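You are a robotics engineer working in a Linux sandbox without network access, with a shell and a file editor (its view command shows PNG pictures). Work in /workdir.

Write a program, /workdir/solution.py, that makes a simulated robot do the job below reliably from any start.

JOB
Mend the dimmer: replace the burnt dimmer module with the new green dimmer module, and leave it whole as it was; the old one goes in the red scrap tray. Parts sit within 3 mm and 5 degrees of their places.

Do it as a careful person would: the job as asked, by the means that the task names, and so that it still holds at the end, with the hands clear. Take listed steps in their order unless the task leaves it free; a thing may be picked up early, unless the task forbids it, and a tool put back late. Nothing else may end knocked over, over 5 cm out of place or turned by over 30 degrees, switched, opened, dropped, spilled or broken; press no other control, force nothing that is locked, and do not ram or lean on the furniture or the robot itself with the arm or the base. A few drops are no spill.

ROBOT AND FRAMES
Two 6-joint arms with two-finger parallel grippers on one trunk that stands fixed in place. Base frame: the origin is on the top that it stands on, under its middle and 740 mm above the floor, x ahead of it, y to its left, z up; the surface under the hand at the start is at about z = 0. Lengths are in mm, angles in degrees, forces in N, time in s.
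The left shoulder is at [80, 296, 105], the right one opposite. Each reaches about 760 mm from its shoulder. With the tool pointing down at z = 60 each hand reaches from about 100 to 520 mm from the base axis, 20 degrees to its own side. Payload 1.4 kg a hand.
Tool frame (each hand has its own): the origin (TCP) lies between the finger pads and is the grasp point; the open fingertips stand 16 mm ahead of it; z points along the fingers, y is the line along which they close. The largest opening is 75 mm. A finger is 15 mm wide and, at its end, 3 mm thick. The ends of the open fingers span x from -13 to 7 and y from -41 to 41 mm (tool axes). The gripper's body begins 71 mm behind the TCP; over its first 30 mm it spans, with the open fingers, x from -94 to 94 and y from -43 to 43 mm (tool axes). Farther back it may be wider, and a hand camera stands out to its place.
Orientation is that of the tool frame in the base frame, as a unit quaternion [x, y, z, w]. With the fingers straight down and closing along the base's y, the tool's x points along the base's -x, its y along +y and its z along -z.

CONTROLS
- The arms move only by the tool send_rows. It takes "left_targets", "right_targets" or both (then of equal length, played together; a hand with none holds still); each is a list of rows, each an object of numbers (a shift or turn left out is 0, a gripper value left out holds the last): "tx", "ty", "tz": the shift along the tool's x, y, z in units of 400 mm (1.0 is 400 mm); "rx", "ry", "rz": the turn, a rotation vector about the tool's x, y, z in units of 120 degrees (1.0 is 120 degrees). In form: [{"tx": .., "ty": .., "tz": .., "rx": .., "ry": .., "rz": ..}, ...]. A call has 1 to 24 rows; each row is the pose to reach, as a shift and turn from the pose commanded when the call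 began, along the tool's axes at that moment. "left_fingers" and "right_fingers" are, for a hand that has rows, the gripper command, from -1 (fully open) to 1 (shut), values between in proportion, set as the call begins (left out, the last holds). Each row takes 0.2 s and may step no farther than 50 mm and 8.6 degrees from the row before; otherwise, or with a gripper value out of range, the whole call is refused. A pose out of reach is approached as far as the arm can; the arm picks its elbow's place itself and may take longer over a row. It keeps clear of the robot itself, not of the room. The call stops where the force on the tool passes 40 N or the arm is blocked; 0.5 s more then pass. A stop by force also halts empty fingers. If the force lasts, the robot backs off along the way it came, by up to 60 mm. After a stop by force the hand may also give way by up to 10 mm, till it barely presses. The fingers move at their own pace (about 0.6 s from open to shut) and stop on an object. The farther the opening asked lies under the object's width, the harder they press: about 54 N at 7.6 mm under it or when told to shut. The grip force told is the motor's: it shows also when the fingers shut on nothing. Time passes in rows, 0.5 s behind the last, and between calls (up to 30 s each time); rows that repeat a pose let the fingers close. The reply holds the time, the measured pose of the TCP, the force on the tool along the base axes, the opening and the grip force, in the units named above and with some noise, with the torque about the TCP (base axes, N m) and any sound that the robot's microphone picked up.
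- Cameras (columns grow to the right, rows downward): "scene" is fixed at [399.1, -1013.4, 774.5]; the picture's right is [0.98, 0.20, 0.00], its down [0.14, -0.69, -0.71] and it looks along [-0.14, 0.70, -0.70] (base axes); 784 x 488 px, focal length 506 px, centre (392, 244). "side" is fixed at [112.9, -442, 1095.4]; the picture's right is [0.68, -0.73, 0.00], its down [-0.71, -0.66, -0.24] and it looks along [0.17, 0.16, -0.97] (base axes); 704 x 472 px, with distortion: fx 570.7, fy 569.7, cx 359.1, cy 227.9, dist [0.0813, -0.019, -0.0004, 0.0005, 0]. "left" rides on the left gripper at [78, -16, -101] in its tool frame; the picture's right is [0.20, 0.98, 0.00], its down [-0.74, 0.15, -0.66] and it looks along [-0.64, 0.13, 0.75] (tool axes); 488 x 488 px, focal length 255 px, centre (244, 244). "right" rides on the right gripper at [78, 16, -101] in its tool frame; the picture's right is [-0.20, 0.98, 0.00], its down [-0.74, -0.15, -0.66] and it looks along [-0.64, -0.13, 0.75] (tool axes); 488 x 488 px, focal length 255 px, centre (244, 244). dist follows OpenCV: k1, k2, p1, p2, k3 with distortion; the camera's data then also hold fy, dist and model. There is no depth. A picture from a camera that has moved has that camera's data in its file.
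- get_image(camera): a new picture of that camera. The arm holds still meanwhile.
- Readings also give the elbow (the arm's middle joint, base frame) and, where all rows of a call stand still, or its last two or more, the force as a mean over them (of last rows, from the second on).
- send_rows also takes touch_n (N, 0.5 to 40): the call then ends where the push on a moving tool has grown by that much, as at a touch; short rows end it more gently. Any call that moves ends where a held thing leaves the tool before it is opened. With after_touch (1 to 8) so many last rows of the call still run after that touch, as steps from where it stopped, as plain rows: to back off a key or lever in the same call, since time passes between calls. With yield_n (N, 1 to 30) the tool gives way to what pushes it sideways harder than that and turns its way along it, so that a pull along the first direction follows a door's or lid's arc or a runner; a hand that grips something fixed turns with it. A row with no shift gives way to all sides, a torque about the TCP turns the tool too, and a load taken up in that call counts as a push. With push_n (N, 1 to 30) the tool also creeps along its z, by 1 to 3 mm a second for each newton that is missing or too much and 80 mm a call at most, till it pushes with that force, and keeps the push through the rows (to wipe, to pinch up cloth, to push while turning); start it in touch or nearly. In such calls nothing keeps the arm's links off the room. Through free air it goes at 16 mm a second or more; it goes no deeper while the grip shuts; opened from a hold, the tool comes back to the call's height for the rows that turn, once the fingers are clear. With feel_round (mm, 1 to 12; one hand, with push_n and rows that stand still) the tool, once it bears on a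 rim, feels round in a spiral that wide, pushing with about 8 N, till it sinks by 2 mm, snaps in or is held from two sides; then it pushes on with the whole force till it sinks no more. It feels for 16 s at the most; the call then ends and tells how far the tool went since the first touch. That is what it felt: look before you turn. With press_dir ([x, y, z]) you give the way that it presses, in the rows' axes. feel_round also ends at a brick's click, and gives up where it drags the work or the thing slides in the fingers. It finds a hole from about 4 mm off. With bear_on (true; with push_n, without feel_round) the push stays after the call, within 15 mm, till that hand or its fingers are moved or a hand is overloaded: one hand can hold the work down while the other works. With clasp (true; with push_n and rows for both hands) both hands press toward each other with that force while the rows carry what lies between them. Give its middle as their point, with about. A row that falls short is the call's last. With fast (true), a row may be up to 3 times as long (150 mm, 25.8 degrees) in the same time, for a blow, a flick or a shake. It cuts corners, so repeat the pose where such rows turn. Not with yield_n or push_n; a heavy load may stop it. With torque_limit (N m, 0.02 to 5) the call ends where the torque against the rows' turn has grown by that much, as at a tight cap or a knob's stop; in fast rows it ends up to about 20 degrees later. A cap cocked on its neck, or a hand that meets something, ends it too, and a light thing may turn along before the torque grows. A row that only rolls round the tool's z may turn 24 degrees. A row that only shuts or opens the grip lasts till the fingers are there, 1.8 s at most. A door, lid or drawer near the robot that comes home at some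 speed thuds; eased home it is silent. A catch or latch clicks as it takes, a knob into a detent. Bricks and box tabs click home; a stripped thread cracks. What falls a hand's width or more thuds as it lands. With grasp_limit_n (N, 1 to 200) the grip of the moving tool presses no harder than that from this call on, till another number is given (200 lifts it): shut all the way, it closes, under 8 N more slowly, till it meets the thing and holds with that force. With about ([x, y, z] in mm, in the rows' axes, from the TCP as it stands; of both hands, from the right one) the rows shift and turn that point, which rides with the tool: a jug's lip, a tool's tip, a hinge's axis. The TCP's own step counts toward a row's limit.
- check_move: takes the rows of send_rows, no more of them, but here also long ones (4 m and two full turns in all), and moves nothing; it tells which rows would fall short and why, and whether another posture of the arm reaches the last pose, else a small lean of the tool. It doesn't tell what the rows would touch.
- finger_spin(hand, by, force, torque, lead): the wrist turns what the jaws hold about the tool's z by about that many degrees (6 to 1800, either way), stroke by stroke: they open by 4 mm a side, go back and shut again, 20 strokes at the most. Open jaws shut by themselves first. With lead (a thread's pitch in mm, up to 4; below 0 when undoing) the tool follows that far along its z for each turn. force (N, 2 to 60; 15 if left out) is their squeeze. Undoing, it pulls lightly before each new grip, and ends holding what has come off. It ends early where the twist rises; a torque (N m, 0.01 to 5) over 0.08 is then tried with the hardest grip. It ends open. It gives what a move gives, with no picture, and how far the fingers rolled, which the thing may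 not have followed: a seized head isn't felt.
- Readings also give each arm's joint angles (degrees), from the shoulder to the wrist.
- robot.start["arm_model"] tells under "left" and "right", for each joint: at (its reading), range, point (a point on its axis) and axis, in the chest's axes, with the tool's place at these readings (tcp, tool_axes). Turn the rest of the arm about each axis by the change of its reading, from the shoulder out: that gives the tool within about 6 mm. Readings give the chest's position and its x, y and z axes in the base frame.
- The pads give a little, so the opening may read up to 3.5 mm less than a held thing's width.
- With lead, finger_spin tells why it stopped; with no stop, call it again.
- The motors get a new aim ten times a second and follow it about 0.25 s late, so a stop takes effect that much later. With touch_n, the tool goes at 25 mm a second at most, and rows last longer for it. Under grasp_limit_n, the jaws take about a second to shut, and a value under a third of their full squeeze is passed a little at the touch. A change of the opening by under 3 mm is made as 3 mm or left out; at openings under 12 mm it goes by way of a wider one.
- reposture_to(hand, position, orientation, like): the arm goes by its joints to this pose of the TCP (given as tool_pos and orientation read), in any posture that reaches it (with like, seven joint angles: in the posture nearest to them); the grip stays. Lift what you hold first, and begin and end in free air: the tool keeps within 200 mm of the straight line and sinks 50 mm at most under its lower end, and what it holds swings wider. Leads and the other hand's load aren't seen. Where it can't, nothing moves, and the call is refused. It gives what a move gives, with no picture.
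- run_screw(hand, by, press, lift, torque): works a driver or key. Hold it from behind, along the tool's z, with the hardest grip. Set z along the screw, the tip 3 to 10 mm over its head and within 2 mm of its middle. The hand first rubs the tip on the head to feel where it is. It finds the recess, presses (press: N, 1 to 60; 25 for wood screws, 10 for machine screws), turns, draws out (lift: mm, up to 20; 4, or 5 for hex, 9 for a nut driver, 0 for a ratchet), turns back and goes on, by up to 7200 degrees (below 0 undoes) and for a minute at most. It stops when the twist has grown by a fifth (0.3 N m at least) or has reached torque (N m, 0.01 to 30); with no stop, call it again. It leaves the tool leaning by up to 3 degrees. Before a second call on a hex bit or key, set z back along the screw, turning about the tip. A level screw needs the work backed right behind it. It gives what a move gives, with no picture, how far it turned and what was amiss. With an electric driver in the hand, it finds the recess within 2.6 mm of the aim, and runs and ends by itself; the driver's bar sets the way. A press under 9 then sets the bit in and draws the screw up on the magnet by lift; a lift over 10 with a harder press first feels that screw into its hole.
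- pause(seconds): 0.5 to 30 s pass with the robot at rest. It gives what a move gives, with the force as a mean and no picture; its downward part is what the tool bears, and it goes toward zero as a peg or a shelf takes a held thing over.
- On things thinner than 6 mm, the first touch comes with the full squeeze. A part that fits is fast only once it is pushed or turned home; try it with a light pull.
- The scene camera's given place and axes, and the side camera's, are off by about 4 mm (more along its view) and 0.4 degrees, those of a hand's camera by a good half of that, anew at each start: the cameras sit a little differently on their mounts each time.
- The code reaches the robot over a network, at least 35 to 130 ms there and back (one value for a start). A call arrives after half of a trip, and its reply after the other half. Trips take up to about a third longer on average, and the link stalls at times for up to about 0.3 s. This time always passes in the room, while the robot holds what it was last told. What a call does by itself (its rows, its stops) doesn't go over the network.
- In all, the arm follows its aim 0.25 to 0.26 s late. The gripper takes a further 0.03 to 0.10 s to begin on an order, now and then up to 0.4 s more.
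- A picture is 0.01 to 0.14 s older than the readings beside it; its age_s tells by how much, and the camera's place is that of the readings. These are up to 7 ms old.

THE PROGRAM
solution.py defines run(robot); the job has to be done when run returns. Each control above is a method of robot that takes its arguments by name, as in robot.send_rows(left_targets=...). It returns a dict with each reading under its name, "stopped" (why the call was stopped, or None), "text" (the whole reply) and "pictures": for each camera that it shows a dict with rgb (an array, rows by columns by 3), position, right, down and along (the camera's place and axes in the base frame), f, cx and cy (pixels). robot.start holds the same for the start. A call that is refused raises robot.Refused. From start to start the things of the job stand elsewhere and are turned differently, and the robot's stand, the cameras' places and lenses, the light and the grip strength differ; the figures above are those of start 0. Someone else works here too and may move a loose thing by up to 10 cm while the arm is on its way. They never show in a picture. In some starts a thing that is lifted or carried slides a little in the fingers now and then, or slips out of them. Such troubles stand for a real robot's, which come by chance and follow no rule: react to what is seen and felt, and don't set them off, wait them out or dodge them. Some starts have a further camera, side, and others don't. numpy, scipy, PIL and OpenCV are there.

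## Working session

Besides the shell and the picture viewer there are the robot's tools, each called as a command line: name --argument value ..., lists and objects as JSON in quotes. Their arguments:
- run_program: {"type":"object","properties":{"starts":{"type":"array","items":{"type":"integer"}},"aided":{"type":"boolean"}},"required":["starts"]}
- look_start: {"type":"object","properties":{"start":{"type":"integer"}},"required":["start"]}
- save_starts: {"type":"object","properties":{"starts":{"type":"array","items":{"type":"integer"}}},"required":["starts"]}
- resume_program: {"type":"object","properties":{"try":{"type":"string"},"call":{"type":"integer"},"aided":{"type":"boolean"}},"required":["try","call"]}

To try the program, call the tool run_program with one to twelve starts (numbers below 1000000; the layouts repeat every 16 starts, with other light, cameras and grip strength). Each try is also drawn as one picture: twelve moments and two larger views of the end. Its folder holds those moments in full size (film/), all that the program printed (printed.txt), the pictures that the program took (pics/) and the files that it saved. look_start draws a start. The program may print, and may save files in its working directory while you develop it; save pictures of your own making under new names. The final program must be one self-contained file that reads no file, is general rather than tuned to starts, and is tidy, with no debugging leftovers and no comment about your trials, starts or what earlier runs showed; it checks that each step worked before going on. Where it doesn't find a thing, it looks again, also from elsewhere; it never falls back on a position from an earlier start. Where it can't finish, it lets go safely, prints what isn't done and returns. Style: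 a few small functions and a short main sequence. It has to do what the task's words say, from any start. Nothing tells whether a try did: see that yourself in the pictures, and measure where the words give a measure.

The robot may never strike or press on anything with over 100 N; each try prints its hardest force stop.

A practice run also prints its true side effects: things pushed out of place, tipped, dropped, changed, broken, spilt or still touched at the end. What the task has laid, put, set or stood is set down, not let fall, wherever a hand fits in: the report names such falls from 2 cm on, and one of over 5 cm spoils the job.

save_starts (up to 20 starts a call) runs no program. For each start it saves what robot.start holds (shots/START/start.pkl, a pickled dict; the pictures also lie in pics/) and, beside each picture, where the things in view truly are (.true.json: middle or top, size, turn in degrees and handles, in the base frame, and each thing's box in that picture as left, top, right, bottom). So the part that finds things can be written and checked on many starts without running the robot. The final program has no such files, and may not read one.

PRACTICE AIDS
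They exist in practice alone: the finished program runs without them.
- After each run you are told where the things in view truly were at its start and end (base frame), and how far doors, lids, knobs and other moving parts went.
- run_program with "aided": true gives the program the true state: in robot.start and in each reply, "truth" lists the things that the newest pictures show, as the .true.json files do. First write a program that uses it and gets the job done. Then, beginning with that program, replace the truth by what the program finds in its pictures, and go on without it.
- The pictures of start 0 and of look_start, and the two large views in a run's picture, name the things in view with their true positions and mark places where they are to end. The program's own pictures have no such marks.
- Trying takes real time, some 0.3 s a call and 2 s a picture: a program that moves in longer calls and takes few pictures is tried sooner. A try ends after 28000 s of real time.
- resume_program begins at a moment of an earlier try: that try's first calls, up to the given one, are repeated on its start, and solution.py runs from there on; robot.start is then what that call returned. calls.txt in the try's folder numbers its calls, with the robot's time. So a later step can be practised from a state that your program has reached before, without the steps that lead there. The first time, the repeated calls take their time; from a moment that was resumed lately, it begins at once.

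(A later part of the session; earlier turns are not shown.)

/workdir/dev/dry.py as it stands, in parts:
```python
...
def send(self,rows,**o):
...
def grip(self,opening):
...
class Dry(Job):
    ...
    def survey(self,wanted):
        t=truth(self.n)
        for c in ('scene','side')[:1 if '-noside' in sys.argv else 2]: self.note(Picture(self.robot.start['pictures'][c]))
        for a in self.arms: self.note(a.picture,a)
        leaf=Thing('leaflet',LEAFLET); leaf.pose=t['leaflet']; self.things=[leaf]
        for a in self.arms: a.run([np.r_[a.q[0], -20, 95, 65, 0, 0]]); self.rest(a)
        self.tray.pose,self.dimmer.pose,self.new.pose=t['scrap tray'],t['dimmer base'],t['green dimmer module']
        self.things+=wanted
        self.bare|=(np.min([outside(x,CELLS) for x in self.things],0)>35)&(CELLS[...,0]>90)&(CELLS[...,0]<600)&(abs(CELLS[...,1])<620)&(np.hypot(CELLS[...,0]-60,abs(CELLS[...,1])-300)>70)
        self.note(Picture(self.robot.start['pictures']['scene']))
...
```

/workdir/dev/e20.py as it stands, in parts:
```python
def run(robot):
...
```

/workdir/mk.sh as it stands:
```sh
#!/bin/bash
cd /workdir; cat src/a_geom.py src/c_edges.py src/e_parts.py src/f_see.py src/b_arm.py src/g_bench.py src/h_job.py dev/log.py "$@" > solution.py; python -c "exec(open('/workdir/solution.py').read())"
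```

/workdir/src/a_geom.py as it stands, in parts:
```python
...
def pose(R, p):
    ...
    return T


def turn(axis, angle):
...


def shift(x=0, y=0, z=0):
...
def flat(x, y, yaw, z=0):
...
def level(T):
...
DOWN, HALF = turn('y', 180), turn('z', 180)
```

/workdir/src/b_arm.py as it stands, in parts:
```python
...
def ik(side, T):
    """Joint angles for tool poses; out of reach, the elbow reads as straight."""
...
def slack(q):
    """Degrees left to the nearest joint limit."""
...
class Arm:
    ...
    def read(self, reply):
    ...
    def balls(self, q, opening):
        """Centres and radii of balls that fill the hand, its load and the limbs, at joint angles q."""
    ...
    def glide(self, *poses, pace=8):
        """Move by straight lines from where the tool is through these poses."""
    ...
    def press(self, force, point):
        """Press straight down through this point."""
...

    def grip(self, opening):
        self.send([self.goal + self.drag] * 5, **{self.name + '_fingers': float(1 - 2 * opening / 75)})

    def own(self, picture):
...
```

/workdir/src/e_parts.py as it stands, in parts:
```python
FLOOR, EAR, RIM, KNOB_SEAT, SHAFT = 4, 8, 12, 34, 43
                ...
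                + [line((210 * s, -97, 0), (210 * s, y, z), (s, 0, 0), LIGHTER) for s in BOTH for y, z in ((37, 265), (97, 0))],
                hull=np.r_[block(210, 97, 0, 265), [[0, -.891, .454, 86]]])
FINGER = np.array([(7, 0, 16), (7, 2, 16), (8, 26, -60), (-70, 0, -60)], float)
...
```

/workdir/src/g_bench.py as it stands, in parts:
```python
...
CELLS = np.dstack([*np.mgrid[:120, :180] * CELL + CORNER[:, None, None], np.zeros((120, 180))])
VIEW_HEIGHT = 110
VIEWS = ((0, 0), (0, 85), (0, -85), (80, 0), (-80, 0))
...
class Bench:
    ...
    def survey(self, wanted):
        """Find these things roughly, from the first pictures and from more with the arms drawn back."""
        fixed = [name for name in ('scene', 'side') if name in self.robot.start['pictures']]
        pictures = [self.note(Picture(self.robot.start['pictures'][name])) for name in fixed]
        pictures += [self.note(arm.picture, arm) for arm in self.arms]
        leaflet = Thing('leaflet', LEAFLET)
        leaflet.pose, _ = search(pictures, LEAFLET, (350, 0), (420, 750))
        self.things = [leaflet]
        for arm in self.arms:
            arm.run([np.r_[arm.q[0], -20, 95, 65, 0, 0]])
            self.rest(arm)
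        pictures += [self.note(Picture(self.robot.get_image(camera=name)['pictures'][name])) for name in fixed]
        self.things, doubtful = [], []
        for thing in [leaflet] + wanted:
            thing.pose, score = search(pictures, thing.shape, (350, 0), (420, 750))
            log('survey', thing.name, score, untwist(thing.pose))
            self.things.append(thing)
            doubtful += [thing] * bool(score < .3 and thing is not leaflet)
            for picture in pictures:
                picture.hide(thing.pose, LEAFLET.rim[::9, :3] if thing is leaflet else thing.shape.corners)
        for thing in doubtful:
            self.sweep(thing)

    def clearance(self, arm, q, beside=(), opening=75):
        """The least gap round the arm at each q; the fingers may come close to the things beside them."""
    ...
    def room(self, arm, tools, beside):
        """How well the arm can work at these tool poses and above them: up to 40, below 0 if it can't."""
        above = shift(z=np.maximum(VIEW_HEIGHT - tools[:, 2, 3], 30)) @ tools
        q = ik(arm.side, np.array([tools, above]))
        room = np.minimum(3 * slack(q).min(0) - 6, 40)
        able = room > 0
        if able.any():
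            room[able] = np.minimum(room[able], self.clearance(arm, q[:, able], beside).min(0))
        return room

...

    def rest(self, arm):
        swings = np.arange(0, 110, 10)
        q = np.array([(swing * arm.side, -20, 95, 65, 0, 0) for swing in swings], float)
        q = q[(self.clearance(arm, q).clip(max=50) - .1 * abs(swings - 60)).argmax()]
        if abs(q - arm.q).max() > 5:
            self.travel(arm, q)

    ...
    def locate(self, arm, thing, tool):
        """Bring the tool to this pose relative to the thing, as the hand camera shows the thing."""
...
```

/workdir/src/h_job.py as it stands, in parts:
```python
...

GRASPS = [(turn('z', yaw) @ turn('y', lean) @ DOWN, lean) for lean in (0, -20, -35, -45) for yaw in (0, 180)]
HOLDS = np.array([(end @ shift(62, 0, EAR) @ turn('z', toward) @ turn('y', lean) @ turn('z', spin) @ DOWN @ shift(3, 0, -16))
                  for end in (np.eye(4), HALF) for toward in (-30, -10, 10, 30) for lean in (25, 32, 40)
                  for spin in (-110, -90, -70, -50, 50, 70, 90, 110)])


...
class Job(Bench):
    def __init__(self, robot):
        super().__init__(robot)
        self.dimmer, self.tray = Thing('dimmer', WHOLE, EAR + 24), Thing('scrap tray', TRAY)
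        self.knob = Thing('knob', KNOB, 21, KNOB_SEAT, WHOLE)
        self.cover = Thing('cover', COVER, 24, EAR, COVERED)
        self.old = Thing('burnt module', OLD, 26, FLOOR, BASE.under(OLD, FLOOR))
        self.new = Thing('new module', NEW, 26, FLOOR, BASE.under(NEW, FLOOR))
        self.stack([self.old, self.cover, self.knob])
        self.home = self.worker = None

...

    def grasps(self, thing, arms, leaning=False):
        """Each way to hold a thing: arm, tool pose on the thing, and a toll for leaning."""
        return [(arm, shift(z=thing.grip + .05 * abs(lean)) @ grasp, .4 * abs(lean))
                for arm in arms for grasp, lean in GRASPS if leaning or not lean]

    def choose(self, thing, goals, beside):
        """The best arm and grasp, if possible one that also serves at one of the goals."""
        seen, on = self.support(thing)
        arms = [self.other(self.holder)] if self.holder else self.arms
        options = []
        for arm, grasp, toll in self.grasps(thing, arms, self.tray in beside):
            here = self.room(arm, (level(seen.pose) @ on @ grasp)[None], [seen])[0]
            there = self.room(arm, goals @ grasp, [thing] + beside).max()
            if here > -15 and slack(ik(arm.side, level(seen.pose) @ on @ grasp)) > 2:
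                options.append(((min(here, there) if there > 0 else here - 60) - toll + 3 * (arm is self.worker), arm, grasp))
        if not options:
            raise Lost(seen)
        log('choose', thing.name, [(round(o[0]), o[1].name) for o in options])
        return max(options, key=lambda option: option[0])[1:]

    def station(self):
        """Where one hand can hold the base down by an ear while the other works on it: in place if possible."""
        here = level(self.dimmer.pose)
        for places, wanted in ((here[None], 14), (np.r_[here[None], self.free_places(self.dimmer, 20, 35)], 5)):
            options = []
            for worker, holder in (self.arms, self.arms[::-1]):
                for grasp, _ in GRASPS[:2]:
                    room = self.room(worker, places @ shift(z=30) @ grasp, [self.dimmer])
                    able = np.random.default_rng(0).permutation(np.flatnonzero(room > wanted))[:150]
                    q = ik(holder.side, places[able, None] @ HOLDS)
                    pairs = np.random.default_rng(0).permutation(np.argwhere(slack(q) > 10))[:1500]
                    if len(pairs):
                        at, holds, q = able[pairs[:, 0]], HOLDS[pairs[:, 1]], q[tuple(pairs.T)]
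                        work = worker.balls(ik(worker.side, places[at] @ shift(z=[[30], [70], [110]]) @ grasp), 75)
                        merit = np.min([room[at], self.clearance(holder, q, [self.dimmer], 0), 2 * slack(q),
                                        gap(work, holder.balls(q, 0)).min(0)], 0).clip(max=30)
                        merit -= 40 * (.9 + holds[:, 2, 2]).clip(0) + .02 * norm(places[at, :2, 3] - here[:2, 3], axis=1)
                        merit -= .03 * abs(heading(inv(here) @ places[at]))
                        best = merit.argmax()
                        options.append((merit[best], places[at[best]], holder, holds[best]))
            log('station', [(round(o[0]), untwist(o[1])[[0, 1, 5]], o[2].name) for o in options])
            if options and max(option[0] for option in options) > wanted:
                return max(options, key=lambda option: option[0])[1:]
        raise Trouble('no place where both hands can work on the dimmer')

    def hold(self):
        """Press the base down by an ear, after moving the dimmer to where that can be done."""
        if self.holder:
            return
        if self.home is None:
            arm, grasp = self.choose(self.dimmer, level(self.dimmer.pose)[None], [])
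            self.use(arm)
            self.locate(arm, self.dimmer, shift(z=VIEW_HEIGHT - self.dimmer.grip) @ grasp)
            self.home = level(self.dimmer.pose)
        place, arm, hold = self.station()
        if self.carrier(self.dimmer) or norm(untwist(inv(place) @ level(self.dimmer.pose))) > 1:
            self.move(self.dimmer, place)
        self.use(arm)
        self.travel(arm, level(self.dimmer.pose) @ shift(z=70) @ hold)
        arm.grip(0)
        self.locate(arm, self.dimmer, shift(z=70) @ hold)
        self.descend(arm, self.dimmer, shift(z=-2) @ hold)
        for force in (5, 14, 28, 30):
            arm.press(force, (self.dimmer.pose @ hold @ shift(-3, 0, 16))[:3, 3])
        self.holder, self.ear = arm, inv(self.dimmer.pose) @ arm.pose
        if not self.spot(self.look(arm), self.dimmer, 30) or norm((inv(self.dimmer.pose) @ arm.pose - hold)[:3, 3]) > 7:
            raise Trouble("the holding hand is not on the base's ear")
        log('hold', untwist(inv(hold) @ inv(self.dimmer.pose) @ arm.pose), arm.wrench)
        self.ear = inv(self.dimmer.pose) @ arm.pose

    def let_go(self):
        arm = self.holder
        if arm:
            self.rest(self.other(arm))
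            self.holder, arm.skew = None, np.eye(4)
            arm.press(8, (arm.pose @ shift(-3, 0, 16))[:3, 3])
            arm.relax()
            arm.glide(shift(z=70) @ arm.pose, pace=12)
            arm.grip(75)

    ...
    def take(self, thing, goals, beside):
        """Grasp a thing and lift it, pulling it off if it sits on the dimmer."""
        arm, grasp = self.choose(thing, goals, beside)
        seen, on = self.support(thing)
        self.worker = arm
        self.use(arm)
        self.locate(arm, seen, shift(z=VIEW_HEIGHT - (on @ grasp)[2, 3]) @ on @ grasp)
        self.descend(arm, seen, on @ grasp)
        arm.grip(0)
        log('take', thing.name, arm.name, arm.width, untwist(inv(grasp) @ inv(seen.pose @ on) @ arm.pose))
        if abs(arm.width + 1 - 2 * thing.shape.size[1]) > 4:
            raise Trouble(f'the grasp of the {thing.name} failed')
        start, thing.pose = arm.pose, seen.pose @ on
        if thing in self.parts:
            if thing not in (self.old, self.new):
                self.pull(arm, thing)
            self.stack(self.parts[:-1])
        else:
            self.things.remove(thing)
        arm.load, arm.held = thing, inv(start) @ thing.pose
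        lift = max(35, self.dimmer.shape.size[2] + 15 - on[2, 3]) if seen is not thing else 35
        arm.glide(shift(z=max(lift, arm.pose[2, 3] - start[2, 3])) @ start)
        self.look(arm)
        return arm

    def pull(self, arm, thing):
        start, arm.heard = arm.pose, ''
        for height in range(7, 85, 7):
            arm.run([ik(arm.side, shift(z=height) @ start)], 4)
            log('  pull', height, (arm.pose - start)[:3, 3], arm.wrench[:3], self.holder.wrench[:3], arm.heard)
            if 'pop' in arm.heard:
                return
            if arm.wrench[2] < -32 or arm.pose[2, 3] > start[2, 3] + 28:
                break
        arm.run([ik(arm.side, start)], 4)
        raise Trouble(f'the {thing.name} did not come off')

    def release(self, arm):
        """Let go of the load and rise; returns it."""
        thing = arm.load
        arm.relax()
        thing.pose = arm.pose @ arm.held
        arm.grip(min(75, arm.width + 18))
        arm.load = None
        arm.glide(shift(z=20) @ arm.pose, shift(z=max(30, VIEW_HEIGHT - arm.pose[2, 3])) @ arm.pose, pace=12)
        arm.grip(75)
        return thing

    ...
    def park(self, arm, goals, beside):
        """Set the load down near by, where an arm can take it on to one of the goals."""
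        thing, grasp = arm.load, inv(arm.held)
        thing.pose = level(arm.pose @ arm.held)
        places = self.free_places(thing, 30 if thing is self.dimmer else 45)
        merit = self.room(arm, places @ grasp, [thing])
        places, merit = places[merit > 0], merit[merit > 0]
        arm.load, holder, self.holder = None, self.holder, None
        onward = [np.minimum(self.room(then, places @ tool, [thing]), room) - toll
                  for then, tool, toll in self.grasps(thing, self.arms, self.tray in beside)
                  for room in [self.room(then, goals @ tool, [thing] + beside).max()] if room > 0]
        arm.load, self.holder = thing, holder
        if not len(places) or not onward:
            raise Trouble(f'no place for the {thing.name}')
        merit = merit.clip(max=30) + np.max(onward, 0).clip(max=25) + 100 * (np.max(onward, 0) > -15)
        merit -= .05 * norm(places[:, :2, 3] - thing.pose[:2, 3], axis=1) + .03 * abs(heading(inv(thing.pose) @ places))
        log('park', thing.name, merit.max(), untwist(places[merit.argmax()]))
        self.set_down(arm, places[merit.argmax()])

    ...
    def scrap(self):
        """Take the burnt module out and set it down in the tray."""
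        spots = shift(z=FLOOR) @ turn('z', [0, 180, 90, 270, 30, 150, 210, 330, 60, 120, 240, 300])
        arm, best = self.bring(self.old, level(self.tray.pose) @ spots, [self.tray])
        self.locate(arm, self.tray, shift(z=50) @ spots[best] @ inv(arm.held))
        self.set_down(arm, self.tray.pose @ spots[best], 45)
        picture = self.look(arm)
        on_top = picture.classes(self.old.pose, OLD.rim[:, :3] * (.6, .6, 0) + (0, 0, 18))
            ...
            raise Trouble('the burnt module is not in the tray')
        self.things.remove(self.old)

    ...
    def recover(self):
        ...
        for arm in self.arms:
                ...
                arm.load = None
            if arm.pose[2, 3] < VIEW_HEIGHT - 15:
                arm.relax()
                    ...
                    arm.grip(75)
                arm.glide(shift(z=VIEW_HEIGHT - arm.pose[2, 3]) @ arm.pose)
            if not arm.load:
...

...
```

```bash
cd /workdir; python - <<'E'
def sub(p,*pairs):
    s=open(p).read()
    for a,b in pairs:
        assert s.count(a)==1,(p,a,s.count(a))
        s=s.replace(a,b)
    open(p,'w').write(s)
open('dev/sub.py','w').write('''def sub(p,*pairs):
    p='/workdir/src/'+p; s=open(p).read()
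    for a,b in pairs:
        assert s.count(a)==1,(p,a,s.count(a))
        s=s.replace(a,b)
    open(p,'w').write(s)
''')
sub('src/e_parts.py',("[[0, -.891, .454, 86]]","[[0, -.891, .454, 86], [0, .975, .221, 105]]"))
sub('src/g_bench.py',("VIEW_HEIGHT = 110","HOVER = shift(z=60)"),
("""        above = shift(z=np.maximum(VIEW_HEIGHT - tools[:, 2, 3], 30)) @ tools
        q = ik(arm.side, np.array([tools, above]))""","""        q = ik(arm.side, np.array([tools, HOVER @ tools]))"""))
sub('src/h_job.py',
("(0, -20, -35, -45)","(0, -20, -35, -50)"),
("""HOLDS = np.array([(end @ shift(62, 0, EAR) @ turn('z', toward) @ turn('y', lean) @ turn('z', spin) @ DOWN @ shift(3, 0, -16))
                  for end in (np.eye(4), HALF) for toward in (-30, -10, 10, 30) for lean in (25, 32, 40)
                  for spin in (-110, -90, -70, -50, 50, 70, 90, 110)])
""","""TIP = shift(z=16)
HOLDS = np.array([end @ shift(60.5, 0, EAR) @ turn('z', toward) @ turn('y', lean) @ turn('z', spin - toward) @ DOWN @ inv(TIP)
                  for end in (np.eye(4), HALF) for toward in range(-40, 41, 20) for lean in (25, 32, 40)
                  for spin in (-105, -90, -75, 75, 90, 105)])
"""),
("WHOLE, EAR + 24)","WHOLE, EAR + 21)"),("KNOB, 21,","KNOB, 19,"),("COVER, 24,","COVER, 21,"),
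('''    def grasps(self, thing, arms, leaning=False):
        """Each way to hold a thing: arm, tool pose on the thing, and a toll for leaning."""
        return [(arm, shift(z=thing.grip + .05 * abs(lean)) @ grasp, .4 * abs(lean))
                for arm in arms for grasp, lean in GRASPS if leaning or not lean]
''','''    def grasps(self, thing, arms):
        """Each way to hold a thing: arm, tool pose on the thing, and a toll for leaning.

        A pull would tip the base, so the knob is taken across it and the cover near the held ear."""
        middle, toll = shift(z=thing.grip), .3 if thing in (self.old, self.dimmer) else 1
        if thing is self.knob and thing in self.parts:
            middle = middle @ turn('z', 90)
        if thing is self.cover and thing in self.parts:
            middle = middle @ shift(8 * np.sign(self.ear[0, 3]))
        return [(arm, middle @ grasp, toll * abs(lean)) for arm in arms for grasp, lean in GRASPS]
'''),
("self.grasps(thing, arms, self.tray in beside):\n            here","self.grasps(thing, arms):\n            here"),
("options.append(((min(here, there) if there > 0 else here - 60) - toll + 3 * (arm is self.worker), arm, grasp))",
 "options.append((3 * min(here, 15) + (min(there, 15) if there > 0 else -25) - toll + 3 * (arm is self.worker), arm, grasp))"),
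("self.grasps(thing, self.arms, self.tray in beside)","self.grasps(thing, self.arms)"),
("((here[None], 14)","((here[None], 10)"),
("""                for grasp, _ in GRASPS[:2]:
                    room = self.room(worker, places @ shift(z=30) @ grasp, [self.dimmer])
""","""                for yaws in ((0, 90), (0, -90), (180, 90), (180, -90)):
                    tools = shift(z=(29, 53)) @ turn('z', yaws) @ DOWN
                    room = np.min([self.room(worker, places @ tool, [self.dimmer]) for tool in tools], 0)
"""),
("work = worker.balls(ik(worker.side, places[at] @ shift(z=[[30], [70], [110]]) @ grasp), 75)",
 "work = worker.balls(ik(worker.side, places[at] @ np.r_[tools, HOVER @ tools][:, None]), 65)"),
("shift(z=VIEW_HEIGHT - self.dimmer.grip) @ grasp)","HOVER @ grasp)"),
("""level(self.dimmer.pose) @ shift(z=70) @ hold)""","level(self.dimmer.pose) @ HOVER @ hold)"),
("self.dimmer, shift(z=70) @ hold)","self.dimmer, HOVER @ hold)"),
("for force in (5, 14, 28, 30):\n            arm.press(force, (self.dimmer.pose @ hold @ shift(-3, 0, 16))[:3, 3])",
 "for force in (5, 14, 28, 33):\n            arm.press(force, (self.dimmer.pose @ hold @ TIP)[:3, 3])"),
("(arm.pose @ shift(-3, 0, 16))","(arm.pose @ TIP)"),
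("arm.glide(shift(z=70) @ arm.pose, pace=12)","arm.glide(HOVER @ arm.pose, pace=12)"),
("""        self.locate(arm, seen, shift(z=VIEW_HEIGHT - (on @ grasp)[2, 3]) @ on @ grasp)
""","""        arm.grip(min(75, 2 * thing.shape.size[1] + 24))
        self.locate(arm, seen, HOVER @ on @ grasp)
"""),
("for height in range(7, 85, 7):","for height in range(8, 90, 8):"),
("shift(z=max(30, VIEW_HEIGHT - arm.pose[2, 3])) @ arm.pose","HOVER @ arm.pose"),
("""        arm.load = None
        arm.glide(shift(z=20) @ arm.pose, HOVER @ arm.pose, pace=12)
        arm.grip(75)
""","""        arm.load = None
        arm.glide(shift(z=20) @ arm.pose, HOVER @ arm.pose, pace=12)
"""),
("spots = shift(z=FLOOR) @ turn('z', [0, 180, 90, 270, 30, 150, 210, 330, 60, 120, 240, 300])",
 "spots = np.array([flat(x, 0, yaw, FLOOR) for x in (0, -15, 15) for yaw in range(0, 360, 30)])"),
("if arm.pose[2, 3] < VIEW_HEIGHT - 15:","if arm.pose[2, 3] < 80:"),
("arm.glide(shift(z=VIEW_HEIGHT - arm.pose[2, 3]) @ arm.pose)","arm.glide(shift(z=95 - arm.pose[2, 3]) @ arm.pose)"),
("self.home = self.worker = None","self.home = self.worker = self.ear = None"),
)
sub('src/b_arm.py',("""    def grip(self, opening):
        self.send(""","""    def grip(self, opening):
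        if opening == 0 or abs(opening - self.width) > 3:
            self.send("""))
E
python dev/dry.py | grep -v "choose" | cut -c1-250
```

```text
== layout 0
    station []
    station [(-15, array([360., 360.,  40.]), 'right'), (0, array([240., 210.,  60.]), 'right'), (2, array([ 210.,  240., -120.]), 'right'), (-15, array([ 330.,  390., -140.]), 'right'), (13, array([ 360., -270.,  -40.]), 'left'), (-6, array([ 300., 
    park knob 144.35 [ 360. -480.    0.    0.    0.  -45.]
    park cover 143.13 [ 210. -450.    0.    0.    0.  -45.]
   rows 1246 sim s 249.20000000000002 cpu 3.5 least arm/post/leaflet [11.34 55.37 33.34]
== layout 1
    station [(-7, array([ 224.,  183., -127.]), 'right'), (20, array([ 224.,  183., -127.]), 'right')]
    park knob 145.62 [300. 330.   0.  -0.  -0. -90.]
    park cover 142.31 [180. 390.   0.  -0.  -0. -90.]
   rows 1133 sim s 226.60000000000002 cpu 1.5 least arm/post/leaflet [13.7  40.58 38.49]
== layout 2
   HIT right [447.  55. -21.] ['survey', 'run'] [ 325.74 -243.91  262.08]
    station [(-7, array([284., 252., -55.]), 'right')]
    station [(1, array([360., 240.,  20.]), 'right'), (16, array([300., 270.,  60.]), 'right'), (19, array([ 270.,  240., -100.]), 'right'), (2, array([ 300.,  360., -140.]), 'right'), (10, array([ 210., -240.,  -60.]), 'left'), (-6, array([240.,  30
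    park knob 148.52 [390. 210.   0.  -0.  -0. -90.]
    park cover 145.95 [180. 390.   0.  -0.  -0. -90.]
   rows 1317 sim s 263.40000000000003 cpu 3.9 least arm/post/leaflet [ 15.3    8.72 -20.76]
== layout 3
    station [(17, array([ 238., -284., -100.]), 'left'), (-7, array([ 238., -284., -100.]), 'left')]
    park knob 148.18 [ 360. -330.    0.   -0.   -0.  -90.]
    park cover 145.91 [ 180. -450.    0.   -0.   -0.  -90.]
   rows 1048 sim s 209.60000000000002 cpu 1.4 least arm/post/leaflet [ 8.8  53.36  4.88]
== layout 4
    station [(-7, array([ 275.,  187., -143.]), 'right'), (20, array([ 275.,  187., -143.]), 'right')]
    park knob 146.91 [ 210.  330.    0.   -0.   -0. -135.]
    park cover 145.57 [ 420.  300.    0.   -0.   -0. -135.]
    park burnt module 133.32 [300. 450.   0.   0.   0. 180.]
   rows 1203 sim s 240.60000000000002 cpu 1.8 least arm/post/leaflet [10.61 25.8  13.39]
== layout 5
    station [(-15, array([ 264., -342.,  -26.]), 'left'), (-15, array([ 264., -342.,  -26.]), 'left')]
    station [(-3, array([330., 150.,   0.]), 'right'), (11, array([270.,  30.,   0.]), 'right'), (8, array([ 300.,  120., -120.]), 'right'), (-6, array([420., 150., 180.]), 'right'), (17, array([ 390., -330.,  -60.]), 'left'), (5, array([ 300., -360.
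    park knob 144.04 [ 210. -420.    0.   -0.   -0.  -90.]
    park cover 140.27 [ 210. -540.    0.   -0.   -0.  -90.]
   rows 1220 sim s 244.0 cpu 3.6 least arm/post/leaflet [14.87 55.37 44.94]
== layout 6
    station [(-7, array([ 229., -214., -121.]), 'left'), (-7, array([ 229., -214., -121.]), 'left')]
    station [(-7, array([300.,  30., -20.]), 'right'), (10, array([240.,  60.,  40.]), 'right'), (13, array([ 300.,   90., -160.]), 'right'), (-5, array([330.,   0., 160.]), 'right'), (18, array([ 270., -240.,  -80.]), 'left'), (-1, array([150.,   0.
    park knob 144.35 [ 420. -360.    0.    0.    0.  -45.]
    park cover 145.95 [ 180. -390.    0.   -0.   -0.  -90.]
    park burnt module 133.04 [ 180. -540.    0.    0.    0.  -45.]
   rows 1460 sim s 292.0 cpu 3.6 least arm/post/leaflet [13.37 44.2  47.53]
== layout 7
    station [(-8, array([ 248., -112., -104.]), 'left'), (-8, array([ 248., -112., -104.]), 'left')]
    station [(3, array([240., -60., -60.]), 'right'), (11, array([270.,  30.,  20.]), 'right'), (15, array([ 270.,   90., -160.]), 'right'), (-4, array([ 360.,  240., -160.]), 'right'), (17, array([300., -90., -20.]), 'left'), (0, array([150.,   0., 
    park knob 144.76 [ 240. -270.    0.    0.    0.  -45.]
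    park cover 136.84 [ 180. -420.    0.    0.    0.    0.]
    park burnt module 135.53 [ 150. -180.    0.    0.    0.  -45.]
   rows 1592 sim s 318.40000000000003 cpu 3.8 least arm/post/leaflet [14.66 41.3  14.44]
== layout 8
    station [(-7, array([ 337., -217., -112.]), 'left')]
    station [(-11, array([240., 390.,  60.]), 'right'), (5, array([330., 300.,  80.]), 'right'), (10, array([ 330.,  300., -120.]), 'right'), (-7, array([ 270.,  390., -140.]), 'right'), (17, array([ 300., -270.,  -60.]), 'left'), (-4, array([ 360., 
    park knob 144.5 [ 180. -420.    0.   -0.   -0.  -90.]
    park cover 143.91 [ 480. -300.    0.   -0.   -0.  -90.]
   rows 1358 sim s 271.6 cpu 3.1 least arm/post/leaflet [10.63 48.64 11.3 ]
== layout 9
    station [(-6, array([207., -42., -50.]), 'right'), (-11, array([207., -42., -50.]), 'right'), (7, array([207., -42., -50.]), 'left'), (-7, array([207., -42., -50.]), 'left')]
    station [(-5, array([240.,   0., -40.]), 'right'), (15, array([270.,  60.,  40.]), 'right'), (12, array([ 240.,   30., -140.]), 'right'), (2, array([150.,   0.,   0.]), 'right'), (18, array([ 240., -120.,  -60.]), 'left'), (-6, array([270., -60.,
    park knob 140.29 [ 300. -270.    0.    0.    0.  180.]
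    park cover 138.33 [ 420. -390.    0.    0.    0.  -45.]
   rows 1491 sim s 298.2 cpu 3.7 least arm/post/leaflet [10.65 33.48 22.26]
== layout 10
    station []
    station [(2, array([300.,  30., -20.]), 'right'), (11, array([360., 150.,  40.]), 'right'), (15, array([ 240.,   90., -120.]), 'right'), (1, array([300.,  30., 160.]), 'right'), (14, array([ 360., -330.,  -60.]), 'left'), (-1, array([240.,  30., 
    park knob 148.0 [330.  30.   0.  -0.  -0. -90.]
    park cover 142.35 [390. 180.   0.  -0.  -0. -90.]
   rows 1341 sim s 268.2 cpu 3.3 least arm/post/leaflet [13.46 28.53 39.71]
== layout 11
   HIT left [455.  55. -18.] ['survey', 'run'] [331.6  300.4  262.08]
    station [(-2, array([ 372., -249., -109.]), 'left'), (-7, array([ 372., -249., -109.]), 'left')]
    station [(-14, array([ 180.,    0., -140.]), 'right'), (6, array([210.,  60.,   0.]), 'right'), (7, array([210.,  60., 180.]), 'right'), (-12, array([ 210.,  360., -120.]), 'right'), (17, array([ 270., -330.,  -80.]), 'left'), (2, array([ 330., -
    park knob 145.95 [ 360. -480.    0.   -0.   -0.  -90.]
    park cover 145.95 [ 180. -480.    0.   -0.   -0.  -90.]
   rows 1209 sim s 241.8 cpu 3.3 least arm/post/leaflet [ 10.5   41.86 -18.25]
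== layout 12
    station [(20, array([313., -82., -32.]), 'left'), (-7, array([313., -82., -32.]), 'left')]
    park knob 146.42 [ 270. -240.    0.    0.    0.  -45.]
    park cover 141.99 [ 360. -330.    0.    0.    0.  -45.]
    park burnt module 136.03 [ 180. -180.    0.    0.    0.  -45.]
   rows 1253 sim s 250.60000000000002 cpu 2.1 least arm/post/leaflet [10.79 54.95 48.89]
== layout 13
    station [(-4, array([365., 284.,  24.]), 'right'), (-4, array([365., 284.,  24.]), 'right')]
    station [(7, array([390., 150.,   0.]), 'right'), (17, array([330., 330.,  80.]), 'right'), (15, array([ 330.,  330., -100.]), 'right'), (-1, array([ 270.,  360., -140.]), 'right'), (11, array([ 300., -120.,  -20.]), 'left'), (-8, array([ 330., -
    park knob 144.35 [330. 510.   0.   0.   0. 135.]
    park cover 146.81 [210. 420.   0.   0.   0.  90.]
   rows 1252 sim s 250.4 cpu 4.2 least arm/post/leaflet [11.05 37.32 40.7 ]
== layout 14
    station [(-7, array([ 220.,  228., -112.]), 'right'), (20, array([ 220.,  228., -112.]), 'right')]
    park knob 148.31 [ 330.  180.    0.   -0.   -0. -135.]
    park cover 145.11 [390. 300.   0.  -0.  -0. -90.]
   rows 1058 sim s 211.60000000000002 cpu 1.2 least arm/post/leaflet [14.94 44.45 49.03]
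== layout 15
    station [(-7, array([ 396., -173.,   14.]), 'left'), (-7, array([ 396., -173.,   14.]), 'left')]
    station [(-5, array([330., 360.,  40.]), 'right'), (8, array([270., 300.,  80.]), 'right'), (7, array([ 240.,  240., -120.]), 'right'), (-9, array([ 330.,  360., -140.]), 'right'), (15, array([ 330., -150.,  -40.]), 'left'), (6, array([ 390., -12
    park knob 145.71 [ 450. -270.    0.    0.    0.  -45.]
    park cover 141.91 [ 390. -360.    0.    0.    0.  -45.]
   rows 1283 sim s 256.6 cpu 3.0 least arm/post/leaflet [ 6.06 49.92 67.22]
```

```bash
cd /workdir; python - <<'E'
exec(open('dev/sub.py').read())
sub('src/g_bench.py'[4:],("""            arm.run([np.r_[arm.q[0], -20, 95, 65, 0, 0]])
            self.rest(arm)
""","""            self.back_off(arm)
            self.rest(arm)
"""),
("""    def rest(self, arm):
""","""    def back_off(self, arm):
        \"\"\"Step sideways into the most room, if the hand is close to something.\"\"\"
        if self.clearance(arm, arm.q) < 20:
            steps = ik(arm.side, shift(*turn('z', np.arange(0, 360, 20))[:, :2, 0].T * 45) @ arm.pose)
            arm.run([steps[np.minimum(self.clearance(arm, steps), 10 * slack(steps)).argmax()]], 12)

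    def rest(self, arm):
"""))
p='dev/dry.py'; s=open(p).read()
s=s.replace("a.run([np.r_[a.q[0], -20, 95, 65, 0, 0]]); self.rest(a)","print('  start gap',self.clearance(a,a.q)); self.back_off(a); print('  then',self.clearance(a,a.q)); self.rest(a)")
open(p,'w').write(s)
E
python dev/dry.py 2 3 4 7 8 9 11 -v | grep -B1 -A6 "STEP find" | cut -c1-150; ./mk.sh
```

```text
== layout 2
    STEP find the things
  start gap 65.7423286805541
  then 65.7423286805541
      travel left spread 20 least 50.63 ends 50.63
  start gap -49.61755381569208
   HIT right [459.  71. -22.] ['survey', 'back_off', 'run'] [ 409.9  -259.47  124.7 ]
  then -13.285473629729154
--
== layout 3
    STEP find the things
  start gap -18.259449905037386
  then 13.6790979881456
      travel left spread 20 least 13.71 ends 13.71
  start gap 66.02188911033832
  then 66.02188911033832
      travel right spread 20 least 50.63 ends 50.63
--
== layout 4
    STEP find the things
  start gap 65.77155637111113
  then 65.77155637111113
      travel left spread 20 least 50.63 ends 50.63
  start gap -11.577168747653985
  then 32.23770208970308
      travel right spread 20 least 32.19 ends 32.19
--
== layout 7
    STEP find the things
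  start gap 65.72983641716712
  then 65.72983641716712
      travel left spread 20 least 50.63 ends 50.63
  start gap -19.951579024834047
  then 15.772816372714999
      travel right spread 12 least 15.52 ends 15.77
--
== layout 8
    STEP find the things
  start gap -20.161202903460634
  then 23.855439129560523
      travel left spread 20 least 23.86 ends 23.86
  start gap 65.97948481340876
  then 65.97948481340876
      travel right spread 20 least 50.63 ends 50.63
--
== layout 9
    STEP find the things
  start gap 43.46380791818035
  then 43.46380791818035
      travel left spread 20 least 43.46 ends 43.46
  start gap -19.685800407721345
  then 17.794179320142746
      travel right spread 20 least 17.79 ends 17.79
--
== layout 11
    STEP find the things
  start gap -36.47924361051193
   HIT left [465.  61.  -2.] ['survey', 'back_off', 'run'] [271.23 330.33 128.2 ]
  then 8.459085453444004
      travel left spread 20 least 8.42 ends 8.42
  start gap 46.08083925566167
  then 46.08083925566167
```

run_program --starts '[12,3]'

```text
start 12: the program crashed; ended at 245 s after 118 calls; force stops 0; side effects: none; picture: runs/028_start12/film.png
truly, at the start (base frame, mm): dimmer base middle [313.0, -82.0, 6.0], turned -32.0 degrees; green dimmer module middle [258.0, -452.0, 20.0], turned -61.0 degrees; dimmer cover middle [313.0, -82.0, 21.0], turned -32.0 degrees; dimmer knob middle [313.0, -82.0, 43.0], turned -32.0 degrees; red scrap tray top [344.0, 306.0, 4.0], turned -51.0 degrees; scrap tray middle [344.0, 306.0, 15.0], turned -51.0 degrees; masking tape middle [698.0, 290.0, 13.0], turned -6.0 degrees; leaflet middle [591.0, -30.0, 133.0], turned -104.0 degrees; bench bin middle [718.0, 470.0, 30.0], turned -92.0 degrees; bench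 bin middle [718.0, -530.0, 30.0], turned -88.0 degrees
truly, at the end (base frame, mm): dimmer base middle [313.0, -82.0, 6.0], turned -32.0 degrees; green dimmer module middle [258.0, -452.0, 20.0], turned -61.0 degrees; dimmer cover middle [360.0, -330.0, 13.0], turned -44.0 degrees; dimmer knob middle [270.0, -240.0, 9.0], turned -44.0 degrees; burnt dimmer module middle [345.0, 304.0, 24.0], turned -50.0 degrees; red scrap tray top [344.0, 306.0, 4.0], turned -51.0 degrees; scrap tray middle [344.0, 306.0, 15.0], turned -51.0 degrees
ends 24.0 
  held burnt module 0.73 [ 9.43  0.08 16.94  1.11 20.43  0.83] 
  spot scrap tray 1.0 [350.51 309.38   4.08   2.19  -2.04 -52.47] [p13]
  travel left spread 20 least 18.56 ends 18.65 
  lower [-2.43 -2.53  2.87] [0.8 0.6 0.2] 
  lower [-3.03 -2.63  0.27] [0.8 0.2 5.4] 
  spot scrap tray 1.0 [351.83 309.1    4.81   2.08  -2.44 -52.34] [p14]
STEP fit the new module  call 115 t 237.5
choose new module [(60, 'right'), (40, 'right'), (25, 'right'), (10, 'right')] 
  travel left spread 20 least 38.43 ends 38.43 
  travel right spread 20 least 30.0 ends 30.0 
Traceback (most recent call last):
  File "solution.py", line 1095, in run
    def run(robot): _run(Spy(robot))
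                    ~~~~^^^^^^^^^^^^
  File "solution.py", line 1062, in run
    job.attempt(*steps[0][1:])
    ~~~~~~~~~~~^^^^^^^^^^^^^^^
  File "solution.py", line 1030, in attempt
    return step(*things)
  File "solution.py", line 981, in put_on
    arm, best = self.bring(part, level(self.dimmer.pose) @ seats, [self.dimmer])
                ~~~~~~~~~~^^^^^^^^^^^^^^^^^^^^^^^^^^^^^^^^^^^^^^^^^^^^^^^^^^^^^^
  File "solution.py", line 903, in bring
    arm = self.carrier(thing) or self.take(thing, goals, beside)
                                 ~~~~~~~~~^^^^^^^^^^^^^^^^^^^^^^
  File "solution.py", line 827, in take
    self.locate(arm, seen, HOVER @ on @ grasp)
    ~~~~~~~~~~~^^^^^^^^^^^^^^^^^^^^^^^^^^^^^^^
  File "solution.py", line 646, in locate
    self.travel(arm, q)
    ~~~~~~~~~~~^^^^^^^^
  File "solution.py", line 602, in travel
    arm.run(route[1:] if spread < 20 else [goal], 24 if arm.load else 32)
    ~~~~~~~^^^^^^^^^^^^^^^^^^^^^^^^^^^^^^^^^^^^^^^^^^^^^^^^^^^^^^^^^^^^^^
  File "solution.py", line 418, in run
    self.send(rows + rows[-1:] * 2)
    ~~~~~~~~~^^^^^^^^^^^^^^^^^^^^^^
  File "solution.py", line 399, in send
    reply = self.robot.send_rows(**{self.name + '_targets': targets}, **options)
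  File "solution.py", line 1087, in call
    rep = getattr(s.r, name)(**k); _S['clock'] = rep.get('clock', _S['clock'])
Refused: row 1 steps farther than a row can; nothing moved

start 3: the program crashed; ended at 12 s after 9 calls; force stops 0; side effects: none; picture: runs/028_start3/film.png
truly, at the start (base frame, mm): dimmer base middle [238.0, -284.0, 6.0], turned -100.0 degrees; green dimmer module middle [374.0, -162.0, 20.0], turned -115.0 degrees; dimmer cover middle [238.0, -284.0, 21.0], turned -100.0 degrees; dimmer knob middle [238.0, -284.0, 43.0], turned -100.0 degrees; red scrap tray top [153.0, 42.0, 4.0], turned -13.0 degrees; masking tape middle [359.0, 345.0, 13.0], turned 39.0 degrees; leaflet middle [570.0, -40.0, 133.0], turned -41.0 degrees; scrap tray middle [153.0, 42.0, 15.0], turned -13.0 degrees
truly, at the end (base frame, mm): dimmer base middle [238.0, -284.0, 6.0], turned -100.0 degrees; green dimmer module middle [374.0, -162.0, 20.0], turned -115.0 degrees; dimmer cover middle [238.0, -284.0, 21.0], turned -100.0 degrees; dimmer knob middle [238.0, -284.0, 43.0], turned -100.0 degrees; red scrap tray top [153.0, 42.0, 4.0], turned -13.0 degrees; masking tape middle [359.0, 345.0, 13.0], turned 39.0 degrees; leaflet middle [570.0, -40.0, 133.0], turned -41.0 degrees; scrap tray middle [153.0, 42.0, 15.0], turned -13.0 degrees
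s blocked; the commanded pose is now the measured one
  travel left spread 20 least 31.03 ends 31.03 
      !! 6 send_rows [] stopped in row 3 (left hand): the arm was blocked (forearm on something outside); the commanded pose is now the measured one
trouble: the left arm was stopped: stopped in row 3 (left hand): the arm was blocked (forearm on something outside); the commanded pose is now the measured one
  travel left spread 20 least 36.56 ends 36.56 
      !! 7 send_rows [] stopped in row 3 (left hand): the arm was blocked; the commanded pose is now the measured one
trouble: the left arm was stopped: stopped in row 3 (left hand): the arm was blocked; the commanded pose is now the measured one
  travel left spread 20 least 37.59 ends 37.59 
      !! 8 send_rows [] stopped in row 2 (left hand): the arm was blocked; the commanded pose is now the measured one
trouble: the left arm was stopped: stopped in row 2 (left hand): the arm was blocked; the commanded pose is now the measured one
not done: find the things, take the knob off, take the cover off, put the burnt module in the tray, fit the new module, fit the cover, fit the knob, put the dimmer back
  travel left spread 20 least 39.43 ends 39.43 
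      !! 9 send_rows [] stopped in row 3 (left hand): the arm was blocked; the commanded pose is now the measured one
Traceback (most recent call last):
  File "solution.py", line 1095, in run
    def run(robot): _run(Spy(robot))
                    ~~~~^^^^^^^^^^^^
  File "solution.py", line 1066, in run
    job.finish()
    ~~~~~~~~~~^^
  File "solution.py", line 1046, in finish
    self.rest(arm)
    ~~~~~~~~~^^^^^
  File "solution.py", line 615, in rest
    self.travel(arm, q)
    ~~~~~~~~~~~^^^^^^^^
  File "solution.py", line 602, in travel
    arm.run(route[1:] if spread < 20 else [goal], 24 if arm.load else 32)
    ~~~~~~~^^^^^^^^^^^^^^^^^^^^^^^^^^^^^^^^^^^^^^^^^^^^^^^^^^^^^^^^^^^^^^
  File "solution.py", line 418, in run
    self.send(rows + rows[-1:] * 2)
    ~~~~~~~~~^^^^^^^^^^^^^^^^^^^^^^
  File "solution.py", line 404, in send
    raise Trouble(f"the {self.name} arm was stopped: {reply['stopped']}")
<run_path>.Trouble: the left arm was stopped: stopped in row 3 (left hand): the arm was blocked; the commanded pose is now the measured one
```

```bash
cd /workdir; cat runs/028_start12/printed.txt | cut -c1-170 | head -120; head -20 runs/028_start3/printed.txt; cat runs/028_start3/calls.txt
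```

```text
STEP find the things  call 2 t 1.7
  travel left spread 20 least 37.83 ends 37.83 
  travel right spread 20 least 44.01 ends 44.01 
survey leaflet 1.02 [ 590.59  -25.5     0.     -0.     -0.   -103.39] 
survey scrap tray 0.63 [336.15 314.97   0.     0.     0.   -51.3 ] 
survey dimmer 0.87 [310.44 -74.24   0.     0.     0.   -32.55] 
survey new module 0.99 [ 246.41 -447.13    0.      0.      0.    118.56] 
STEP take the knob off  call 7 t 11.7
choose dimmer [(54, 'left'), (50, 'left'), (45, 'left'), (60, 'right'), (60, 'right'), (54, 'right'), (54, 'right'), (50, 'right'), (45, 'right')] 
  travel right spread 20 least 12.0 ends 12.0 
  spot dimmer 1.0 [310.35 -76.64   3.2    1.37   1.02 -33.63] [p0]
station [(19, array([310.35, -76.64, -33.62]), 'left'), (-7, array([310.35, -76.64, -33.62]), 'left')] 
  travel right spread 20 least 16.08 ends 16.08 
  travel left spread 6 least 15.83 ends 15.83 
  travel left spread 20 least 3.19 ends 3.19 
  spot dimmer 0.93 [302.82 -98.87  14.55  -2.15  -1.29 -33.71] [p1]
  travel left spread 20 least -3.4 ends -3.4 
  spot dimmer 0.93 [302.28 -99.31  13.85  -2.49  -1.42 -33.7 ] [p2]
  descend miss [-1.26 -0.39  0.36 -0.73  0.23 -0.81] 
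  spot dimmer 0.91 [293.59 -99.11  -2.14  -2.44   0.7  -34.68] [p3]
hold [-0.83  1.53 -0.09  0.08  0.44 -0.78] [ 1.1   1.5  33.3  -0.13 -0.31  0.02] 
choose knob [(60, 'right'), (36, 'right'), (2, 'right'), (-25, 'right')] 
  travel right spread 20 least 46.15 ends 46.15 
  spot dimmer 0.63 [335.17 -60.5  -34.96  -1.52  -0.56 -34.82] [p4]
  travel right spread 20 least 45.37 ends 45.37 
  spot dimmer 0.94 [311.16 -77.01   3.7    1.34   1.35 -33.86] [p5]
  travel right spread 20 least 39.24 ends 39.24 
  spot dimmer 0.95 [309.81 -76.57   2.48   1.92   1.81 -33.81] [p6]
  descend miss [-0.54 -0.19  0.02 -0.56 -0.92  0.2 ] 
take knob right 31.0 [-0.57 -0.23 -0.57 -0.31 -0.22  0.08] 
  pull 8 [-1.4 -0.1  0.6] [-2.4 -2.4 -5.4] [ 1.1  1.5 33.3]  
  pull 16 [-1.3 -0.3  1.5] [ -2.1  -3.5 -12.6] [ 1.1  1.5 33.3]  
  pull 24 [-1.7 -0.3  3.7] [ -4.4  -3.1 -15.1] [ 1.1  1.5 33.3]  
      !! 39 send_rows ['heard: pop'] None
  pull 32 [-1.3 -0.3 29.8] [ 0.1  0.3 -0.3] [ 1.1  1.5 33.3] heard: pop 
  held knob 1.0 [ 1.05 -0.27 19.65  0.59 -0.39 89.92] 
park knob 146.31 [ 270. -240.    0.    0.    0.  -45.] 
  travel right spread 20 least 26.47 ends 35.0 
  lower [-0.97  3.15  3.44] [0.2 0.  0.2] 
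  lower [-1.07  2.95  0.94] [0.3 0.6 6.6] 
STEP take the cover off  call 48 t 98.9
choose cover [(63, 'right'), (-44, 'right'), (-47, 'right'), (-100, 'right')] 
  travel right spread 12 least 27.57 ends 35.37 
  spot dimmer 0.99 [310.75 -75.71   2.58   1.47   0.96 -33.37] [p7]
  spot dimmer 0.99 [312.38 -78.12   2.53   1.51   0.92 -33.62] [p8]
  descend miss [-2.71  3.14 -1.04 -0.89 -0.15  0.32] 
take cover right 58.1 [ 0.54  0.75  0.83  0.19 -0.16 -0.02] 
      !! 56 send_rows ['heard: pop'] None
  pull 8 [0.  0.6 6.8] [ 0.1 -0.4 -1.4] [ 1.1  1.5 33.3] heard: pop 
  held cover 0.83 [-7.98 -0.21 19.87 -0.3   0.37 -0.13] 
park cover 141.86 [ 360. -330.    0.    0.    0.  -45.] 
  travel right spread 12 least 13.14 ends 13.14 
  lower [ 1.29 -0.27  5.08] [ 0.4 -0.2  0.9] 
  lower [ 1.49 -0.27  0.58] [-0.3  0.5  2.8] 
  lower [1.59 0.03 0.28] [ 1.3 -0.5  8.1] 
STEP put the burnt module in the tray  call 66 t 131.6
choose burnt module [(23, 'right'), (-3, 'right'), (4, 'right'), (-53, 'right'), (-44, 'right')] 
  travel right spread 0 least 26.85 ends 26.85 
  spot dimmer 1.0 [310.72 -76.57   2.29   0.87   1.39 -33.16] [p9]
  spot dimmer 1.0 [312.39 -78.06   2.28   0.92   1.41 -33.43] [p10]
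  descend miss [-1.62 -0.45 -0.34 -0.08  0.58  0.48] 
take burnt module right 37.2 [ 1.91  0.66  1.33 -0.06  0.24 -0.07] 
  held burnt module 1.0 [-0.84  0.31 24.64 -1.68  0.49 -0.28] 
  travel right spread 20 least 25.91 ends 25.91 
  travel left spread 20 least 36.55 ends 36.55 
park burnt module 136.01 [ 180. -180.    0.    0.    0.  -45.] 
  travel right spread 20 least 30.54 ends 35.0 
  lower [2.14 1.26 4.27] [ 0.4 -0.5  3.3] 
  lower [2.24 1.36 3.97] [ 0.3 -2.2  6.6] 
choose burnt module [(54, 'left'), (50, 'left'), (45, 'left'), (23, 'right'), (23, 'right'), (17, 'right'), (17, 'right'), (4, 'right'), (-14, 'right')] 
  travel right spread 20 least 26.54 ends 26.54 
  travel left spread 20 least 26.43 ends 26.43 
  spot burnt module 1.0 [ 174.71 -199.85   11.64   -2.02   -0.64  -44.57] [p11]
  travel left spread 20 least 20.86 ends 20.86 
  spot burnt module 0.97 [ 177.04 -199.05   11.7    -2.21   -0.98  -44.07] [p12]
  descend miss [ 3.39  1.11 -0.17  0.08 -0.03 -0.41] 
take burnt module left 37.2 [ 3.18 -2.38  5.24 -0.08  0.31  0.06] 
  held burnt module 0.88 [ 8.19  0.28 18.79  0.27 19.14  0.32] 
  travel right spread 20 least 45.64 ends 45.64 
  travel left spread 20 least 24.0 ends 24.0 
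  held burnt module 0.73 [ 9.43  0.08 16.94  1.11 20.43  0.83] 
  spot scrap tray 1.0 [350.51 309.38   4.08   2.19  -2.04 -52.47] [p13]
  travel left spread 20 least 18.56 ends 18.65 
  lower [-2.43 -2.53  2.87] [0.8 0.6 0.2] 
  lower [-3.03 -2.63  0.27] [0.8 0.2 5.4] 
  spot scrap tray 1.0 [351.83 309.1    4.81   2.08  -2.44 -52.34] [p14]
STEP fit the new module  call 115 t 237.5
choose new module [(60, 'right'), (40, 'right'), (25, 'right'), (10, 'right')] 
  travel left spread 20 least 38.43 ends 38.43 
  travel right spread 20 least 30.0 ends 30.0 
Traceback (most recent call last):
  File "solution.py", line 1095, in run
    def run(robot): _run(Spy(robot))
                    ~~~~^^^^^^^^^^^^
  File "solution.py", line 1062, in run
    job.attempt(*steps[0][1:])
    ~~~~~~~~~~~^^^^^^^^^^^^^^^
  File "solution.py", line 1030, in attempt
    return step(*things)
  File "solution.py", line 981, in put_on
    arm, best = self.bring(part, level(self.dimmer.pose) @ seats, [self.dimmer])
                ~~~~~~~~~~^^^^^^^^^^^^^^^^^^^^^^^^^^^^^^^^^^^^^^^^^^^^^^^^^^^^^^
  File "solution.py", line 903, in bring
    arm = self.carrier(thing) or self.take(thing, goals, beside)
                                 ~~~~~~~~~^^^^^^^^^^^^^^^^^^^^^^
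  File "solution.py", line 827, in take
    self.locate(arm, seen, HOVER @ on @ grasp)
    ~~~~~~~~~~~^^^^^^^^^^^^^^^^^^^^^^^^^^^^^^^
  File "solution.py", line 646, in locate
    self.travel(arm, q)
    ~~~~~~~~~~~^^^^^^^^
  File "solution.py", line 602, in travel
    arm.run(route[1:] if spread < 20 else [goal], 24 if arm.load else 32)
    ~~~~~~~^^^^^^^^^^^^^^^^^^^^^^^^^^^^^^^^^^^^^^^^^^^^^^^^^^^^^^^^^^^^^^
  File "solution.py", line 418, in run
    self.send(rows + rows[-1:] * 2)
STEP find the things  call 2 t 1.7
  travel left spread 20 least 13.82 ends 13.82 
      !! 4 send_rows [] stopped in row 3 (left hand): the arm was blocked; the commanded pose is now the measured one
trouble: the left arm was stopped: stopped in row 3 (left hand): the arm was blocked; the commanded pose is now the measured one
  travel left spread 20 least 26.86 ends 26.86 
      !! 5 send_rows [] stopped in row 3 (left hand): the arm was blocked; the commanded pose is now the measured one
trouble: the left arm was stopped: stopped in row 3 (left hand): the arm was blocked; the commanded pose is now the measured one
  travel left spread 20 least 31.03 ends 31.03 
      !! 6 send_rows [] stopped in row 3 (left hand): the arm was blocked (forearm on something outside); the commanded pose is now the measured one
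trouble: the left arm was stopped: stopped in row 3 (left hand): the arm was blocked (forearm on something outside); the commanded pose is now the measured one
  travel left spread 20 least 36.56 ends 36.56 
      !! 7 send_rows [] stopped in row 3 (left hand): the arm was blocked; the commanded pose is now the measured one
trouble: the left arm was stopped: stopped in row 3 (left hand): the arm was blocked; the commanded pose is now the measured one
  travel left spread 20 least 37.59 ends 37.59 
      !! 8 send_rows [] stopped in row 2 (left hand): the arm was blocked; the commanded pose is now the measured one
trouble: the left arm was stopped: stopped in row 2 (left hand): the arm was blocked; the commanded pose is now the measured one
not done: find the things, take the knob off, take the cover off, put the burnt module in the tray, fit the new module, fit the cover, fit the knob, put the dimmer back
  travel left spread 20 least 39.43 ends 39.43 
      !! 9 send_rows [] stopped in row 3 (left hand): the arm was blocked; the commanded pose is now the measured one
Traceback (most recent call last):
1 0.8 s reposture_to
2 1.7 s reposture_to
3 3.9 s send_rows
4 5.0 s send_rows
5 6.5 s send_rows
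6 8.1 s send_rows
7 9.5 s send_rows
8 10.9 s send_rows
9 12.0 s send_rows
```

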